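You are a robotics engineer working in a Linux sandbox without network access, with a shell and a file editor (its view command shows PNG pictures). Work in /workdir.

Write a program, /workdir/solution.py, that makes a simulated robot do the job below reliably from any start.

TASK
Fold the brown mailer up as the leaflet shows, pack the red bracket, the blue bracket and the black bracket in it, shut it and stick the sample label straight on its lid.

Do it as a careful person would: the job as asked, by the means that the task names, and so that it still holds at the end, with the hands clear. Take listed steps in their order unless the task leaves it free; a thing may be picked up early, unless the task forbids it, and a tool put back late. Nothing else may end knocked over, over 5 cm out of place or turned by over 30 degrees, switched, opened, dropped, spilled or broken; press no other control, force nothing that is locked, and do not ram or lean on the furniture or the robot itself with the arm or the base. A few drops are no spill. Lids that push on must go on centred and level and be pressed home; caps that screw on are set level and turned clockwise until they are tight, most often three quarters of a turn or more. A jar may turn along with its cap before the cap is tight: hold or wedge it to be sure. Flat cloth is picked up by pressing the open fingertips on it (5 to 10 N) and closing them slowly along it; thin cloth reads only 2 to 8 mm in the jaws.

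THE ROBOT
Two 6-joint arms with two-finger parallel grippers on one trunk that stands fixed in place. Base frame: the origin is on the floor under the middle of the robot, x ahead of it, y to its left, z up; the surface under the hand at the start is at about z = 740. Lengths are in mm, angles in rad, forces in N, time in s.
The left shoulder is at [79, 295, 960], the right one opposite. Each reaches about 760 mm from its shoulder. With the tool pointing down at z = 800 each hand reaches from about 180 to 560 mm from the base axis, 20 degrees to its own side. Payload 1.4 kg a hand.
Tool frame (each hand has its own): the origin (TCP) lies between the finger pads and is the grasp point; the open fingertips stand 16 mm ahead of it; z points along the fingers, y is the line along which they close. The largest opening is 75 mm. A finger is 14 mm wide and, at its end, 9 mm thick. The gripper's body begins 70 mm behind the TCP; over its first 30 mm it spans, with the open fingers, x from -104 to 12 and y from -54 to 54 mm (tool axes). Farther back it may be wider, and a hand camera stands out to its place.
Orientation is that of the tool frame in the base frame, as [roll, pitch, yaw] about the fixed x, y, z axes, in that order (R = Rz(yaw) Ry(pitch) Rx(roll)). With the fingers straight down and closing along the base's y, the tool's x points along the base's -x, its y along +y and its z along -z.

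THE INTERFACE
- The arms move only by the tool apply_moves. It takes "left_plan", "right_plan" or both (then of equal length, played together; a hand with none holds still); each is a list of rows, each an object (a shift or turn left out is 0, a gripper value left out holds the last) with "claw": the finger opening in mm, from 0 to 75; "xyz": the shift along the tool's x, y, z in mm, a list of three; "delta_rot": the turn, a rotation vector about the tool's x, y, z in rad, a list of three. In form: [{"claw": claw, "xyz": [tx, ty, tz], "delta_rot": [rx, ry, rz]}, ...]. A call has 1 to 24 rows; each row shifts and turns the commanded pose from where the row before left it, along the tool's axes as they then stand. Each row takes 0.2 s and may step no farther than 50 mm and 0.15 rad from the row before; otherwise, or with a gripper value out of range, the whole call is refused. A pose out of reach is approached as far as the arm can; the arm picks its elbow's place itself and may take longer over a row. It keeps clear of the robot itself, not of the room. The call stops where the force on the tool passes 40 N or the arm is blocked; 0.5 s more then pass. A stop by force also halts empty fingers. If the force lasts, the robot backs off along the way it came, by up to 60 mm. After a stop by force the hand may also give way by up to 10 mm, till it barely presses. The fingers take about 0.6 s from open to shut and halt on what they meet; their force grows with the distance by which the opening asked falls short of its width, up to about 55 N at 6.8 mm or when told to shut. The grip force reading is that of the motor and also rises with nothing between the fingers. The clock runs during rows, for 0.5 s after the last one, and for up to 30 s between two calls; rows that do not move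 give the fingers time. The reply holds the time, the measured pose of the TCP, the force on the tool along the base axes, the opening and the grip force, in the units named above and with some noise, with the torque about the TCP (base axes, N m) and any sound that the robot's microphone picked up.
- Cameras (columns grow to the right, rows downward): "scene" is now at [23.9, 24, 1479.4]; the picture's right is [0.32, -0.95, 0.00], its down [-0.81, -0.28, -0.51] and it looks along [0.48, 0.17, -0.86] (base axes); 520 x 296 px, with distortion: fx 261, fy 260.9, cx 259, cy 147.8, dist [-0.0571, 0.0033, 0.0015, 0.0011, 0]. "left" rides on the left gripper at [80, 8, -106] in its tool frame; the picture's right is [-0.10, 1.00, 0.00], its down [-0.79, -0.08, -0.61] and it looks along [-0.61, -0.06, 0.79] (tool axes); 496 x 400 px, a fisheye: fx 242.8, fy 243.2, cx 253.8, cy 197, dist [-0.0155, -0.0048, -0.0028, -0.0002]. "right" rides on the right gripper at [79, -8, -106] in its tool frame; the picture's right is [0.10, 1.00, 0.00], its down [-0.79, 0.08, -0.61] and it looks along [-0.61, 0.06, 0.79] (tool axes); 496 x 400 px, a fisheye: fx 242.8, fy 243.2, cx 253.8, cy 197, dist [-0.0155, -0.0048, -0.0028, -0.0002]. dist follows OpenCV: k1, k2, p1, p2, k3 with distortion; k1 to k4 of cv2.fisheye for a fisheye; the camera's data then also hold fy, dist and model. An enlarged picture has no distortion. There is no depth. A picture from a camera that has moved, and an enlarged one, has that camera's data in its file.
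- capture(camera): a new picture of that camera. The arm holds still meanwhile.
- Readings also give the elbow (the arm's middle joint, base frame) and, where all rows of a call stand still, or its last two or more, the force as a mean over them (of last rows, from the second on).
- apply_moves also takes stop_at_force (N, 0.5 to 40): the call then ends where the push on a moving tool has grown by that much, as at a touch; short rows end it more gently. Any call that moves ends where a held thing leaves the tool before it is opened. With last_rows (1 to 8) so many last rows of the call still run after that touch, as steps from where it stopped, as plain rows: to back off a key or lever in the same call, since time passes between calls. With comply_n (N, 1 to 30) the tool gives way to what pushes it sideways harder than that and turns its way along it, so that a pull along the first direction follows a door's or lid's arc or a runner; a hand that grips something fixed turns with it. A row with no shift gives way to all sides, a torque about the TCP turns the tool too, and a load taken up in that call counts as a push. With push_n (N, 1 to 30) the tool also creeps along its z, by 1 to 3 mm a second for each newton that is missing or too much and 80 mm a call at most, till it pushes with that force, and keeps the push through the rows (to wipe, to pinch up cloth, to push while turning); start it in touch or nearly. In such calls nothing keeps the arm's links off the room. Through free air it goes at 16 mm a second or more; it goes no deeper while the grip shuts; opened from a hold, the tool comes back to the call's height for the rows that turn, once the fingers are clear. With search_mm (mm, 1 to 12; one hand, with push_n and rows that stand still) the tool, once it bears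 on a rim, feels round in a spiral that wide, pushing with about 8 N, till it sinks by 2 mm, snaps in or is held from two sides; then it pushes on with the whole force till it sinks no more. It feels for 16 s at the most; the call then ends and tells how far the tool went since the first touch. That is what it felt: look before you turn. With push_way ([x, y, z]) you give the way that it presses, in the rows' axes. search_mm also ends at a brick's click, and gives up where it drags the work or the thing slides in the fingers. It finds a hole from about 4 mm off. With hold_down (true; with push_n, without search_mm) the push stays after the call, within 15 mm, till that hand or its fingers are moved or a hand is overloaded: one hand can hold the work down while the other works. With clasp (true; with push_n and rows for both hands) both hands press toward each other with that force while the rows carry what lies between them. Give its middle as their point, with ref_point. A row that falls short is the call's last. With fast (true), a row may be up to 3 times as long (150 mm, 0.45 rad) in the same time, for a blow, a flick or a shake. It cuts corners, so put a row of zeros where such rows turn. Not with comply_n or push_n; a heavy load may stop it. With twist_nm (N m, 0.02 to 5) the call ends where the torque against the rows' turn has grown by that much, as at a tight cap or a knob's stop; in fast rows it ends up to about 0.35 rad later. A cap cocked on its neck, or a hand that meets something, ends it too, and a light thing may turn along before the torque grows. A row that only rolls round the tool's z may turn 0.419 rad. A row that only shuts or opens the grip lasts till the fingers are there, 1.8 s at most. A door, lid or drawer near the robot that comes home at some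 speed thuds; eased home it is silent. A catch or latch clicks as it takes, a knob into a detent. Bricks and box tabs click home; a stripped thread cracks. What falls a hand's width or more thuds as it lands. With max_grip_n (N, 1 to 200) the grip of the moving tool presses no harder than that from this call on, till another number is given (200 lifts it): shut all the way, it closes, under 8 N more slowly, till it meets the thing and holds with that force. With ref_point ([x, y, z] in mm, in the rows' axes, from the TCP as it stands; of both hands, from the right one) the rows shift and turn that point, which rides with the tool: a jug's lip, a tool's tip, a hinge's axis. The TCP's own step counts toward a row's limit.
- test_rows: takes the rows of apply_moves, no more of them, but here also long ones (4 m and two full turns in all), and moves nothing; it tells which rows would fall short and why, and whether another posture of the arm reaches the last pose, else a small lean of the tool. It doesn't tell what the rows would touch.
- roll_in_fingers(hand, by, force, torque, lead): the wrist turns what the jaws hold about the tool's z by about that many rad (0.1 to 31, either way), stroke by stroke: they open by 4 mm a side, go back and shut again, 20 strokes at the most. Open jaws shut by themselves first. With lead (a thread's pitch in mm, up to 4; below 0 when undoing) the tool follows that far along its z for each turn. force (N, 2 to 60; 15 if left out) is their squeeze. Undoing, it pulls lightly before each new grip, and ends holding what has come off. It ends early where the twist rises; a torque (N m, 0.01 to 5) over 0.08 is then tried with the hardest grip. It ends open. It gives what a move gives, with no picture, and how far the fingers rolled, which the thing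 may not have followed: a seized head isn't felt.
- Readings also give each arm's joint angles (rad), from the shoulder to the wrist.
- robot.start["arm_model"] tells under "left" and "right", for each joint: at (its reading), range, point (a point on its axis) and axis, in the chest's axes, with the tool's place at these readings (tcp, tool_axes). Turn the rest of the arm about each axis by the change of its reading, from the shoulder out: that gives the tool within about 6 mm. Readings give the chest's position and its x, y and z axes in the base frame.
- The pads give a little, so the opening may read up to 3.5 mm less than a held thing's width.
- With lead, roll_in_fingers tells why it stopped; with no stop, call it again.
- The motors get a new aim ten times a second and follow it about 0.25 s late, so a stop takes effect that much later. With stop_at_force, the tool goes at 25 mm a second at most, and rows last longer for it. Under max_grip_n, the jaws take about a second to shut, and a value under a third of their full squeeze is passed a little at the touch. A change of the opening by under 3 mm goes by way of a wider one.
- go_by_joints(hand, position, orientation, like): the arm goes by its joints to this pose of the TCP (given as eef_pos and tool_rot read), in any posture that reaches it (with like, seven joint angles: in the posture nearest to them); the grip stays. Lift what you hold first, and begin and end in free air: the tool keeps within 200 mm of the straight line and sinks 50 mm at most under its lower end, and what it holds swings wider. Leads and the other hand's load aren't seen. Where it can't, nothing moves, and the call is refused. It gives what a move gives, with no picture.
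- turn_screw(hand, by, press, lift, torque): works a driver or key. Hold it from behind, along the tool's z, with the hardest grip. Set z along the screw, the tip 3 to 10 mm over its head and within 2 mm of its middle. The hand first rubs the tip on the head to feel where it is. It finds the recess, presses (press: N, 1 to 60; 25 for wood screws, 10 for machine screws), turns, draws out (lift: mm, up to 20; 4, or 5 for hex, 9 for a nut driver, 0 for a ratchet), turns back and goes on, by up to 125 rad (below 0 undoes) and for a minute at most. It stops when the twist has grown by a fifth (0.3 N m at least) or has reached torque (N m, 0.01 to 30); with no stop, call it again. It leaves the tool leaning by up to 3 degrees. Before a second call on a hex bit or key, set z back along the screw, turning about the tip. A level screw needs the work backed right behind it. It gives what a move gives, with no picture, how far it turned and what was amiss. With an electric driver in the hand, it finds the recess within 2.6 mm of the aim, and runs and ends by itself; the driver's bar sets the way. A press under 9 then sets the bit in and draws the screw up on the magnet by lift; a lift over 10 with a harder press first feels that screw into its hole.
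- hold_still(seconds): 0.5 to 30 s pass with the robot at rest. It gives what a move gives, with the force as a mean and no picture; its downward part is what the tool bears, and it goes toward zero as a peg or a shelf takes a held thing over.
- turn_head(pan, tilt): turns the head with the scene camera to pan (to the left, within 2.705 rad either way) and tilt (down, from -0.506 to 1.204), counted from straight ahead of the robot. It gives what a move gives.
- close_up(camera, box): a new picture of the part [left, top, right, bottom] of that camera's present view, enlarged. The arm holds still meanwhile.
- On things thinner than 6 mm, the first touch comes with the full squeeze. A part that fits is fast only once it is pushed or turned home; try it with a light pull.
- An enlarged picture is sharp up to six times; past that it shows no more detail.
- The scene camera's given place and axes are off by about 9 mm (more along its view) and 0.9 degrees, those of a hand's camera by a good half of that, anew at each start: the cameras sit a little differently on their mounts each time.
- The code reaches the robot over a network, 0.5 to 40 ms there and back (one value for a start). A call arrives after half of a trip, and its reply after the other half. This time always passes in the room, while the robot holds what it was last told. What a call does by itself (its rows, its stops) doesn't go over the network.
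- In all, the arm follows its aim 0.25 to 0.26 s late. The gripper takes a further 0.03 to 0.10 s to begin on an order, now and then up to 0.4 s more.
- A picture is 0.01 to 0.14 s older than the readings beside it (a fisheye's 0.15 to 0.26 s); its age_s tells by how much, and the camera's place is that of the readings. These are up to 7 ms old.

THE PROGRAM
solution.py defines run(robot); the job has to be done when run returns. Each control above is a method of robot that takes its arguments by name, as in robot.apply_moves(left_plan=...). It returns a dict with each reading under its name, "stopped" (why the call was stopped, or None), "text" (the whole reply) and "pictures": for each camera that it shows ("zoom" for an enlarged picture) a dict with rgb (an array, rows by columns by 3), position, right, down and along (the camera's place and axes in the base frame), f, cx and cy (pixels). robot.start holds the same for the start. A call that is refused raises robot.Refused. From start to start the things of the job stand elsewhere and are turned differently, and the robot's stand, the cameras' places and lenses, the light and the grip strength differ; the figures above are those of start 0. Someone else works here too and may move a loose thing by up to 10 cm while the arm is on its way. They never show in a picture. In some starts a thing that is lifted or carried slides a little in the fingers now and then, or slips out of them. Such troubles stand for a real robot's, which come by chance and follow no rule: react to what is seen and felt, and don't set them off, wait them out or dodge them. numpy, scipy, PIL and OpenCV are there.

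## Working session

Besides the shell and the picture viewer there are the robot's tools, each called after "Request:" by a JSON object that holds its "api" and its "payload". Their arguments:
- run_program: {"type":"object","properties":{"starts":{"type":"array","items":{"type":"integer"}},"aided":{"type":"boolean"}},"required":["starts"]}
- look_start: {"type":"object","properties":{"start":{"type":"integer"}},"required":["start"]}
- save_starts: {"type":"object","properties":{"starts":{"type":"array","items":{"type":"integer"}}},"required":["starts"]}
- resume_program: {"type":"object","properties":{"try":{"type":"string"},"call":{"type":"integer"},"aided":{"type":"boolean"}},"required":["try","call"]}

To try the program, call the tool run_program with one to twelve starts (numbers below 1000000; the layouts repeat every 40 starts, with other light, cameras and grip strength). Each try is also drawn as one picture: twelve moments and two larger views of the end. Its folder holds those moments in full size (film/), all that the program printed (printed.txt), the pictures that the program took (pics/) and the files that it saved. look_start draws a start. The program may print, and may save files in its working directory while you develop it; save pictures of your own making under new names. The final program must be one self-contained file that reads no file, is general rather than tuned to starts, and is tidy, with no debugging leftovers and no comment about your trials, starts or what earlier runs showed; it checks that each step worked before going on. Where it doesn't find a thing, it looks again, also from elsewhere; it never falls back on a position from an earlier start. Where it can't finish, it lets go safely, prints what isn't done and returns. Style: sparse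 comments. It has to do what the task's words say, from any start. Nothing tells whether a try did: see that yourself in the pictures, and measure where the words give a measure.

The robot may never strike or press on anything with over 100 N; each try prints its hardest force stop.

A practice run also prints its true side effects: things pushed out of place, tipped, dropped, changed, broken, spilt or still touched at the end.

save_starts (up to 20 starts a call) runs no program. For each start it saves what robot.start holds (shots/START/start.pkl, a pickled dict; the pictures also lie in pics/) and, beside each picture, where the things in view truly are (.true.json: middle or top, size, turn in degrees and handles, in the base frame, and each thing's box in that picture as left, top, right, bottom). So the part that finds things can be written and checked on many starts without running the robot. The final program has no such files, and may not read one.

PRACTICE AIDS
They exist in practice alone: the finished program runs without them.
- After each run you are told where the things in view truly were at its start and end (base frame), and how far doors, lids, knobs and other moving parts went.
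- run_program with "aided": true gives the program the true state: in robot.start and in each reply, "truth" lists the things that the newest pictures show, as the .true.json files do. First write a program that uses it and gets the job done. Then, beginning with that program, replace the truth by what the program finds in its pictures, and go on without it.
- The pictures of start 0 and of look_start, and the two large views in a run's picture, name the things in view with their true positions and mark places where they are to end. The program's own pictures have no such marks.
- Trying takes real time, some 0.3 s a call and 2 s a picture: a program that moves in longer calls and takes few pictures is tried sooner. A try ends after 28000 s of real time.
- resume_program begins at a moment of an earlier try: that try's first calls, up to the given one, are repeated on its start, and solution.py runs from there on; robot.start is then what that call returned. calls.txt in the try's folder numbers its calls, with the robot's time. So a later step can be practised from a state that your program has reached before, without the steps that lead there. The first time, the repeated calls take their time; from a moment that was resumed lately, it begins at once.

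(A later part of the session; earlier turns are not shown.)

```bash
cd /workdir; cat src/d_see.py src/e_cal.py src/f_plan.py src/g_weave.py
```

```text
OUTLINE = both([
    (0, -103.3), (5.5, -104.8), (9.5, -108.8), (11, -114.3), (90.2, -114.3), (90.2, -112.5), (117.5, -110.8),
    (142, -96.8), (142, -64), (138, -60), (142, -58.2), (151.4, -58.2), (151.4, -53.9), (213.8, -50.8),
    (213.8, -41), (216, -39.5), (216, -20), (213.8, -18.5), (213.8, 18.5), (216, 20), (216, 39.5), (213.8, 41),
    (213.8, 50.8), (151.4, 53.9), (151.4, 58.2), (142, 58.2), (138, 60), (142, 64), (142, 96.8), (117.5, 110.8),
    (90.2, 112.5), (90.2, 114.5), (92.3, 119.2), (102.6, 125.6), (114.7, 138.7), (130.8, 164.3), (130.8, 201.2),
    (82.6, 217.6), (82.6, 224.6), (77.1, 224.6), (77.1, 253), (76.1, 260.7), (72.2, 268.4), (64.7, 274.5),
    (54.5, 277)])


def edge_points(poly, step=5.0, shortest=7.0):
    """Points along a counter-clockwise outline, and the outward normals there."""
    points, normals = [], []
    for a, b in zip(poly, np.roll(poly, -1, 0)):
        length = np.linalg.norm(b - a)
        if length >= shortest:
            t = (b - a) / length
            count = max(1, int(length / step))
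            for s in 2 + (length - 4) * (np.arange(count) + 0.5) / count:
                points.append([*(a + t * s), 0])
                normals.append([t[1], -t[0], 0])
    return np.array(points), np.array(normals)


# ---------------------------------------------------------------- seeing

class View:
    """A picture, its camera's believed pose, and how like card or bench each pixel is."""

    def __init__(self, pic, cam, tone):
        self.pic, self.cam = pic, cam
        f = np.log(pic["rgb"].astype(np.float32) + 4)
        self.red = f[..., 0] - f[..., 1] - tone[0]
        self.blue = f[..., 2] - f[..., 1] - tone[1]
        self.light = pic["rgb"].mean(-1, dtype=np.float32) / tone[2]
        self.card = (self.red - 1.5 * self.blue) / 0.5
        self.green = 1 - (self.red + 0.583 * self.blue) / 0.292

    def px(self, points):
        return project(self.pic, self.cam, points)


def bench_tone(pic):
    rgb = cv2.blur(pic["rgb"].astype(np.float32), (3, 3))
    f = np.log(rgb + 4)
    u, v = f[..., 0] - f[..., 1], f[..., 2] - f[..., 1]
    ok = (rgb[..., 1] > 70) & (u < -0.08) & (u > -0.6) & (v < 0) & (v > -0.45) & (u + v < -0.24)
    return np.median(u[ok]), np.median(v[ok]), np.median(rgb[ok].mean(-1))


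def plan_grid(z, cell, xs=(100, 900), ys=(-600, 700)):
    gx, gy = np.meshgrid(np.arange(*xs, cell), np.arange(*ys, cell), indexing="ij")
    return np.stack([gx, gy, np.full(gx.shape, z)], -1)


def find_blank(view):
    """Rough pose of the flat blank in a scene view, and how well it fits (0 to 1)."""
    cell, half = 4.0, 62
    grid = plan_grid(TABLE + CARD, cell)
    uv = view.px(grid)
    light = np.nan_to_num(sample(view.light, uv))
    card = np.nan_to_num(sample(view.card, uv))
    is_card = (card > 0.55) & (card < 1.7) & (light > 0.55)
    is_bench = (np.nan_to_num(sample(view.green, uv)) > 0.55) & (light > 0.5)
    vote = is_card.astype(np.float32) - is_bench
    middle, best = vec(0, 70), (-np.inf,)
    for yaw in rad(np.arange(0, 360, 3)):
        poly = (OUTLINE - middle) @ rot(Z * yaw)[:2, :2].T / cell + half
        inside = cv2.fillPoly(np.zeros((2 * half + 1,) * 2, np.uint8), [np.rint(poly[:, ::-1]).astype(np.int32)], 1)
        ring = cv2.dilate(inside, np.ones((9, 9), np.uint8)) - inside
        kernel = inside.astype(np.float32) - ring
        score = cv2.filter2D(vote, -1, kernel, borderType=cv2.BORDER_CONSTANT) / np.abs(kernel).sum()
        k = np.unravel_index(score.argmax(), score.shape)
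        if score[k] > best[0]:
            best = score[k], grid[k], yaw
    score, p, yaw = best
    return flat(p[0], p[1], yaw) @ frame(p=(0, -middle[1], 0)), score


def card_edges(view, uv, normal, reach):
    """How far along each normal the card gives way to the bench, or nan."""
    s = np.arange(-reach - 3, reach + 3.1, 0.5)
    line = uv[:, None] + s[:, None] * normal[:, None]
    red, card = sample(view.red, line), sample(view.card, line)
    green, light = sample(view.green, line), sample(view.light, line)
    inner, outer = slice(0, -13), slice(13, None)
    middle = (red[:, inner] + red[:, outer]) / 2
    here, ahead = red[:, 6:-7], red[:, 7:-6]
    ok = ((here > middle) & (ahead <= middle) & (card[:, inner] > 0.6) & (green[:, outer] > 0.6)
          & (light[:, inner] > 0.45) & (light[:, outer] > 0.45))
    where = np.where(ok, s[6:-7] + 0.5 * (here - middle) / np.maximum(here - ahead, 1e-6), np.inf)
    found = where[np.arange(len(uv)), np.abs(where).argmin(1)]
    return np.where(np.isfinite(found), found, np.nan)


def image_normals(view, cam, points, tangents, outward):
    uv = project(view.pic, cam, points)
    t = unit(project(view.pic, cam, points + tangents) - uv + 1e-9)
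    n = np.c_[t[:, 1], -t[:, 0]]
    return uv, n * np.sign(((project(view.pic, cam, points + outward) - uv) * n).sum(1))[:, None]


def sight_blank(view, blank, reaches=(24, 14, 7, 4, 3)):
    """Matches the flat blank's outline: its points, their outward normals, their pixels and the normals there."""
    points, outward = edge_points(OUTLINE)
    start = inv(blank) @ view.cam
    facing = ((start[:3, 3] - points) * outward).sum(1) > 0
    points[:, 2] = np.where(facing, MID, CARD)
    x = np.zeros(6)
    for reach in reaches:
        uv, n = image_normals(view, start @ nudge(x), points, np.cross(Z, outward), outward)
        d = card_edges(view, uv, n, reach)
        ok = np.isfinite(d)
        if ok.sum() < 60:
            return None
        seen = uv[ok] + n[ok] * d[ok, None]

        def misfit(x):
            off = ((project(view.pic, start @ nudge(x), points[ok]) - seen) * n[ok]).sum(1)
            return np.r_[off, x[:3] / 40, x[3:] / 0.2]

        fit = least_squares(misfit, x, loss="soft_l1", f_scale=reach / 8, x_scale=[1, 1, 1, .004, .004, .004])
        x = fit.x
    if np.median(np.abs(fit.fun)) > 0.9:
        return None
    return {"points": points[ok], "seen": seen, "normal": n[ok], "cam": start @ nudge(x), "pic": view.pic}


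def find_tip(pic, light, guess):
    """The topmost point of the dark finger near a guessed pixel."""
    u0, v0 = int(guess[0]) - 24, int(guess[1]) - 24
    patch = cv2.resize(light[v0:v0 + 64, u0:u0 + 48], None, fx=4, fy=4, interpolation=cv2.INTER_CUBIC)
    level = (np.percentile(patch, 8) + np.median(patch[:64])) / 2
    _, parts = cv2.connectedComponents((patch < level).astype(np.uint8))
    roots = parts[-1][parts[-1] > 0]
    if not len(roots):
        return None
    v, u = np.nonzero(parts == np.bincount(roots).argmax())
    top = v <= v.min() + 4
    if v.min() == 0 or np.ptp(u[top]) > 28:
        return None
    return vec(u0 + (u[top].mean() + 0.5) / 4 - 0.5, v0 + v.min() / 4 - 0.5)


# ---------------------------------------------------------------- calibration against the flat blank

TIPS = np.array([[6.2, -39.0, 16.0], [6.2, 39.0, 16.0]])
EYE_SPREAD = vec(4, 4, 8, .008, .008, .008, .01, 1, 1)


def survey_poses(arm, eye, blank, count):
    """Well spread postures from which the hand's camera sees the blank."""
    target = at(blank, (0, 50, 0))
    bearing = np.arctan2(*(target - arm.points[0])[1::-1])
    found = []
    for roll in rad(np.arange(-100, 101, 25)):
        for pitch in rad([-10, 10, 30, 50]):
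            for lean in rad([-25, 0, 25]):
                for aside in (-0.25, 0.25):
                    r = rot(Z * bearing) @ rot(-Y * pitch) @ rot(X * lean) @ rot(Z * roll) @ DOWN
                    ray = r @ eye.nominal[:3, :3] @ unit([aside, -0.3, 1])
                    if ray[2] > -0.55:
                        continue
                    place = target + ray * 265 / ray[2] - r @ eye.nominal[:3, 3]
                    pose = frame(r, place)
                    wrist = at(pose, (-44, 0, -150))
                    if not (880 < place[2] < 1000 and -60 < arm.side * wrist[1] + 150 < 540 and place[0] < 560):
                        continue
                    q = arm.solve(pose)
                    if arm.margin(q) > 0.12:
                        found.append((pose, q))
    chosen = []
    while found and len(chosen) < count:
        apart = [min([np.linalg.norm((q - c) * [2, 1.5, 1.5, 1.5, 1.5, 0.7]) for _, c in chosen], default=-abs(q[5]))
                 for _, q in found]
        chosen.append(found.pop(int(np.argmax(apart))))
    return [pose for pose, q in sorted(chosen, key=lambda c: c[1][5])]


def survey(rig, hand, blank, count):
    sights, lights = [], []
    for pose in survey_poses(rig[hand], rig.eyes[hand], blank, count):
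        try:
            rig.jump(hand, pose)
        except rig.robot.Refused:
            continue
        rig.call("hold_still", seconds=0.6)
        view = rig.look(hand)
        sight = sight_blank(view, blank)
        if sight:
            sights.append(dict(sight, pic=view.raw, camera=hand, q=rig[hand].q.copy()))
        lights.append(view.light)
    if lights:
        eye = rig.eyes[hand]
        light = np.percentile(lights, 70, axis=0).astype(np.float32)
        eye.tips = [find_tip(eye.pic, light, project(eye.pic, eye.nominal, tip)) for tip in TIPS]
    return sights


def adjust(rig, placings):
    """Fits joints, cameras and the blank's poses to all sights. placings: [(rough blank pose, sights)]."""
    spread, index = [], {}

    def add(key, values):
        index[key] = slice(len(spread), len(spread) + len(values))
        spread.extend(values)

    terms = []
    for name in rig.eyes:
        add(name, EYE_SPREAD * (1.5 if name == "scene" else 1))
        add((name, "edge"), [0.7])
    for hand in HANDS:
        add((hand, "joints"), [.015, .008, .008, .03, .035, .04, 4, 4, 3, .01, .015])

    def edge_term(k, blank, sight, key):
        name = sight["camera"]
        eye = rig.eyes[name]
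        sag = None if name == "scene" else rig[name].sag(sight["q"])

        def term(x):
            if name == "scene":
                base = camera_pose(sight["pic"])
            else:
                base = rig[name].truly(sight["q"] + x[index[key]], x[index[name, "joints"]], sag) @ eye.nominal
            error, (dx, dy, dyaw) = x[index[name]], x[index[k]]
            uv = project(eye.corrected(sight["pic"], error), base @ nudge(error),
                         at(blank @ flat(dx, dy, dyaw, 0), sight["points"]))
            return (((uv - sight["seen"]) * sight["normal"]).sum(1) + x[index[name, "edge"]]) / 0.6

        return term, [name, (name, "edge"), k] + ([] if name == "scene" else [(name, "joints"), key])

    def tip_term(hand, tip, seen):
        eye = rig.eyes[hand]

        def term(x):
            error = x[index[hand]]
            return (project(eye.corrected(eye.pic, error), eye.nominal @ nudge(error), tip) - seen) / 0.5

        return term, [hand]

    for k, (blank, sights) in enumerate(placings):
        add(k, [50, 50, 0.2])
        for j, sight in enumerate(sights):
            if sight["camera"] != "scene":
                add((k, j), [0.001] * 3 + [0.0015] * 3)
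            terms.append(edge_term(k, blank, sight, (k, j)))
    for hand in HANDS:
        terms += [tip_term(hand, tip, seen) for tip, seen in zip(TIPS, rig.eyes[hand].tips) if seen is not None]

    spread = np.array(spread)
    x, basis = np.zeros(len(spread)), np.diag(spread) * 1e-5
    for tolerance in (np.inf, np.inf, 8, 4, 2, 1, 1, 1):
        normal, pull = np.eye(len(x)), x / spread
        for term, keys in terms:
            cols = np.concatenate([np.arange(len(x))[index[key]] for key in keys])
            r = term(x)
            jac = np.array([term(x + basis[c]) - r for c in cols]) / 1e-5
            weighted = jac / (1 + (r / (tolerance * (1 if len(keys) > 1 else 3))) ** 2)
            normal[np.ix_(cols, cols)] += weighted @ jac.T
            pull[cols] += weighted @ r
        x = x - np.linalg.solve(normal, pull) * spread
    for name, eye in rig.eyes.items():
        eye.error = x[index[name]]
    for hand in HANDS:
        rig[hand].error = x[index[hand, "joints"]]
    misfit = max(np.median(np.abs(term(x))) for term, keys in terms if len(keys) > 1)
    return [blank @ flat(*x[index[k]], 0) for k, (blank, _) in enumerate(placings)], misfit


def zoom_box(rig, points, pad=6):
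    """The part of the scene picture that holds these points."""
    eye = rig.eyes["scene"]
    uv = project(eye.corrected(eye.pic), camera_pose(eye.pic) @ nudge(eye.error), points)
    return np.r_[np.maximum(uv.min(0) - pad, 0), np.minimum(uv.max(0) + pad, (519, 295))]


def sight_from_head(rig, blank):
    view = rig.look("scene", zoom_box(rig, at(blank, np.c_[OUTLINE, 0 * OUTLINE[:, 0]]), 12))
    sight = sight_blank(view, blank)
    return [dict(sight, pic=view.raw, camera="scene")] if sight else []


def park(rig, hand):
    rig.jump(hand, frame(rot(Z * -0.0) @ DOWN, (270, rig[hand].side * 370, 1010)))


# ---------------------------------------------------------------- keeping clear

# Balls (x, y, z, radius) that stand for the hand, the two wrist links and the forearm.
BALLS = [np.array(b, float) for b in (
    [(-6, -3, -77, 19), (-66, 6, -68, 11), (-98, -35, -100, 8), (-100, 35, -98, 6), (-50, -35, -97, 9),
     (-44, 39, -99, 9), (-18, -54, -113, 6), (-12, 35, -97, 8), (-44, 4, -146, 34), (91, 0, -124, 10), (39, 2, -124, 4)],
    [(-2, 0, 2, 38), (66, 0, -9, 39)],
    [(0, -28, 13, 35), (2, 31, 12, 33), (68, 0, 83, 37), (-29, 0, 37, 9)],
    [(-53, 0, 0, 32), (-121, 0, 0, 29)])]
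RADII = np.concatenate(BALLS)[:, 3]


def balls(arm, poses):
    """Where an arm's balls are for a stack of tool poses."""
    q = arm.ik(poses)
    bearing, pitch, fore = -arm.side * q[..., 0], q[..., 1:4].sum(-1), q[..., 1:3].sum(-1) - np.arctan2(60, 245)
    out = np.stack([np.cos(bearing), np.sin(bearing), 0 * bearing], -1)
    pivot = np.cross(Z, out)
    link = np.sin(pitch)[..., None] * out + np.cos(pitch)[..., None] * Z
    along = np.sin(fore)[..., None] * out + np.cos(fore)[..., None] * Z
    swing = np.cross(link, pivot)
    x, y, z, p = np.moveaxis(poses[..., :3, :], -1, 0)
    wrist = p + WRIST[0] * x + WRIST[2] * z
    frames = [(p, x, y, z), (wrist, swing, np.cross(z, swing), z),
              (wrist - 74 * link, swing, pivot, link), (wrist - 74 * link, along, pivot, np.cross(along, pivot))]
    return np.concatenate([o[..., None, :] + b[:, :3] @ np.stack(axes, -2) for b, (o, *axes) in zip(BALLS, frames)], -2)


def apart(a, b):
    """The least gap between each of the arm postures a and all of the postures b."""
    b, radii = b.reshape(-1, 3), np.tile(RADII, b.size // 3 // len(RADII))
    squares = (a * a).sum(-1)[..., None] + (b * b).sum(-1) - 2 * a @ b.T
    return ((np.sqrt(np.maximum(squares, 0)) - radii).min(-1) - RADII).min(-1)


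def slack(arm, poses):
    """How far the joints stay from their limits, in rad, for a stack of poses."""
    q = arm.solve(poses)
    return np.minimum(arm.margin(q), np.nan_to_num(2.5 - q[..., 2], nan=-1))


def other(hand):
    return HANDS[hand == "left"]


def lifted(arm, pose, height):
    """Joints for a posture that high above a pose, drawn in toward the shoulder as far as need be."""
    inward = unit((arm.points[0] - pose[:3, 3]) * (1, 1, 0))
    q = arm.solve(np.array([shifted(pose, Z * height + inward * s) for s in np.arange(0, 200, 10)]))
    q = q[np.argmax(q[:, 2] > 0.6)] if (q[:, 2] > 0.6).any() else arm.solve(pose)
    return np.clip(q, arm.limits[:, 0] + 0.05, arm.limits[:, 1] - 0.05)


def between(arm, stations, step=30.0):
    """Tool poses along straight joint motions."""
    poses = []
    for a, b in zip(stations, stations[1:]):
        count = int(np.ceil(max(np.abs((b - a) * (450, 450, 350, 280, 280, 280)).max() / step,
                                *np.divide(gap(arm.fk(a), arm.fk(b)), (step, 0.11)), 1)))
        poses += [arm.truly(a + (b - a) * s) for s in np.arange(1, count + 1) / count]
    return poses


def travel(rig, hand, goal, claw, cloud):
    """Takes a hand through free air, over what is in its way."""
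    arm, mate = rig[hand], rig[other(hand)]
    corners, others = hand_corners(max(claw, arm.claw)), balls(mate, mate.pose)
    best = None
    for up, down in ((0, 0), (50, 50), (110, 50), (50, 110), (110, 110), (170, 170), (240, 240)):
        stations = [arm.solve(arm.aim), lifted(arm, arm.aim, up), lifted(arm, goal, down), arm.solve(goal)]
        poses = between(arm, stations if up else stations[::3])
        gaps = np.array([min(room(p, max(claw, arm.claw), cloud), room(p, claw, cloud),
                             at(p, corners)[:, 2].min() - TABLE) for p in poses])
        gaps = np.minimum(gaps, apart(balls(arm, np.array(poses)), others))
        ends = np.minimum(np.arange(len(poses)) + 1, np.arange(len(poses))[::-1])
        score = (gaps - np.minimum(ends * 6, 25)).min()
        if best is None or score > best[0]:
            best = score, poses
        if score > 0:
            break
    rig.move(step=45, turn=0.14, rest=1, **{hand: [(p, claw) for p in best[1]]})
    rig.settle(hand)


# ---------------------------------------------------------------- choosing how to hold the hand

def turns(v):
    return Rotation.from_rotvec(v.reshape(-1, 3)).as_matrix().reshape(v.shape[:-1] + (3, 3))


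def attitudes(cameras, towards, tilts):
    c, a, t = rad([(c, a, t) for c in cameras for t in tilts for a in (towards if t else [0])]).T
    return turns(np.c_[np.sin(a), -np.cos(a), 0 * a] * t[:, None]) @ turns((c - np.pi)[:, None] * Z) @ DOWN


ATTITUDES = attitudes(range(0, 360, 18), range(0, 360, 20), (0, 12, 23, 33, 43))


def stack(r, p):
    t = np.zeros(np.broadcast_shapes(r.shape[:-2], np.shape(p)[:-1]) + (4, 4))
    t[..., :3, :3], t[..., :3, 3], t[..., 3, 3] = r, p, 1
    return t


def backed(poses, distance):
    return poses @ frame(p=(0, 0, -distance))


def standing(r, claw, point, push=None):
    """Poses with the fingertips' lowest corner at the point's height, and around it or, along push, up to it."""
    tips = vec(*[(x, s * (claw / 2 + y), 16) for x in (-6, 8) for y in (0, 9) for s in (-1, 1)]) @ r.swapaxes(-1, -2)
    middle = tips.mean(-2)
    p = point - middle * (1, 1, 0) - Z * tips[..., 2].min(-1)[..., None]
    if push is not None:
        p = p - push * ((tips - middle[..., None, :]) @ push).max(-1)[..., None]
    return stack(r, p)


def rooms(poses, claw, cloud):
    """How far the fingers, and the rest of the hand, stay from a cloud at each of the poses."""
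    points = ((cloud - poses[:, None, :3, 3]) @ poses[:, :3, :3]).astype(np.float32)
    body = np.min([b.distance(points).min(-1) for b in BODY], 0)
    points[..., 1] = np.abs(points[..., 1]) - claw / 2
    return np.min([b.distance(points).min(-1) for b in FINGER], 0), body


def leeway(rig, hand, poses, claw, cloud, touched=None, mate=None):
    """The least room, in mm, that each pose leaves to all that limits it. The fingers may meet `touched`."""
    arm = rig[hand]
    free = slack(arm, poses)
    free = np.where(free > 0.02, free * 150, -99)
    corners = hand_corners(claw)
    corners = corners[corners[:, 2] < -20]
    free = np.minimum(free, (poses[:, 2, :3] @ corners.T).min(1) + poses[:, 2, 3] - TABLE)
    k = np.flatnonzero(free > -5)
    if not len(k):
        return free
    b = balls(arm, poses[k])
    trunk = np.linalg.norm(np.maximum(b[..., ::2] - (156, 840), 0), axis=-1)
    found = [(np.minimum(trunk, b[..., 0] - 105) - RADII).min(1)]
    cloud = cloud[np.linalg.norm(cloud - poses[k, :3, 3].mean(0), axis=1) < 420]
    if len(cloud):
        found += rooms(poses[k], claw, cloud)
        found.append((np.linalg.norm(b[:, 11:, None] - cloud[::4], axis=-1).min(-1) - RADII[11:]).min(1))
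    if touched is not None:
        fingers, body = rooms(poses[k], claw, touched)
        found += [12 + 4 * np.minimum(fingers, 0) + 99 * (fingers > 0), body]
    if mate is not None:
        found.append(apart(b, mate) - 22)
    free[k] = np.minimum(free[k], np.min(found, 0))
    return free


def weave(arm, options, frees, extra=0, enough=16):
    """Picks one pose of each stack, for the most room and the least turning. Gives the poses and the least room."""
    total, trail, before = None, [], None
    for poses, free in zip(options, frees):
        cost = np.maximum(enough - free, 0) ** 2 / 16 + extra
        keep = np.argsort(cost)[:260]
        q = np.nan_to_num(arm.ik(poses[keep]), nan=9)
        if total is None:
            total, came = cost[keep], None
        else:
            ways = total[:, None] + 8 * ((before[:, None] - q) ** 2 * (4, 2, 2, 2, 2, 1)).sum(-1)
            total, came = ways.min(0) + cost[keep], ways.argmin(0)
        trail.append((keep, came))
        before = q
    k, picks = total.argmin(), []
    for keep, came in trail[::-1]:
        picks.insert(0, keep[k])
        k = None if came is None else came[k]
    return [poses[k] for poses, k in zip(options, picks)], min(free[k] for free, k in zip(frees, picks))


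def posture(arm):
    """An arm's balls where it is and where it is told to be."""
    return balls(arm, np.array([arm.pose, arm.truly(arm.ik(arm.command))]))
```

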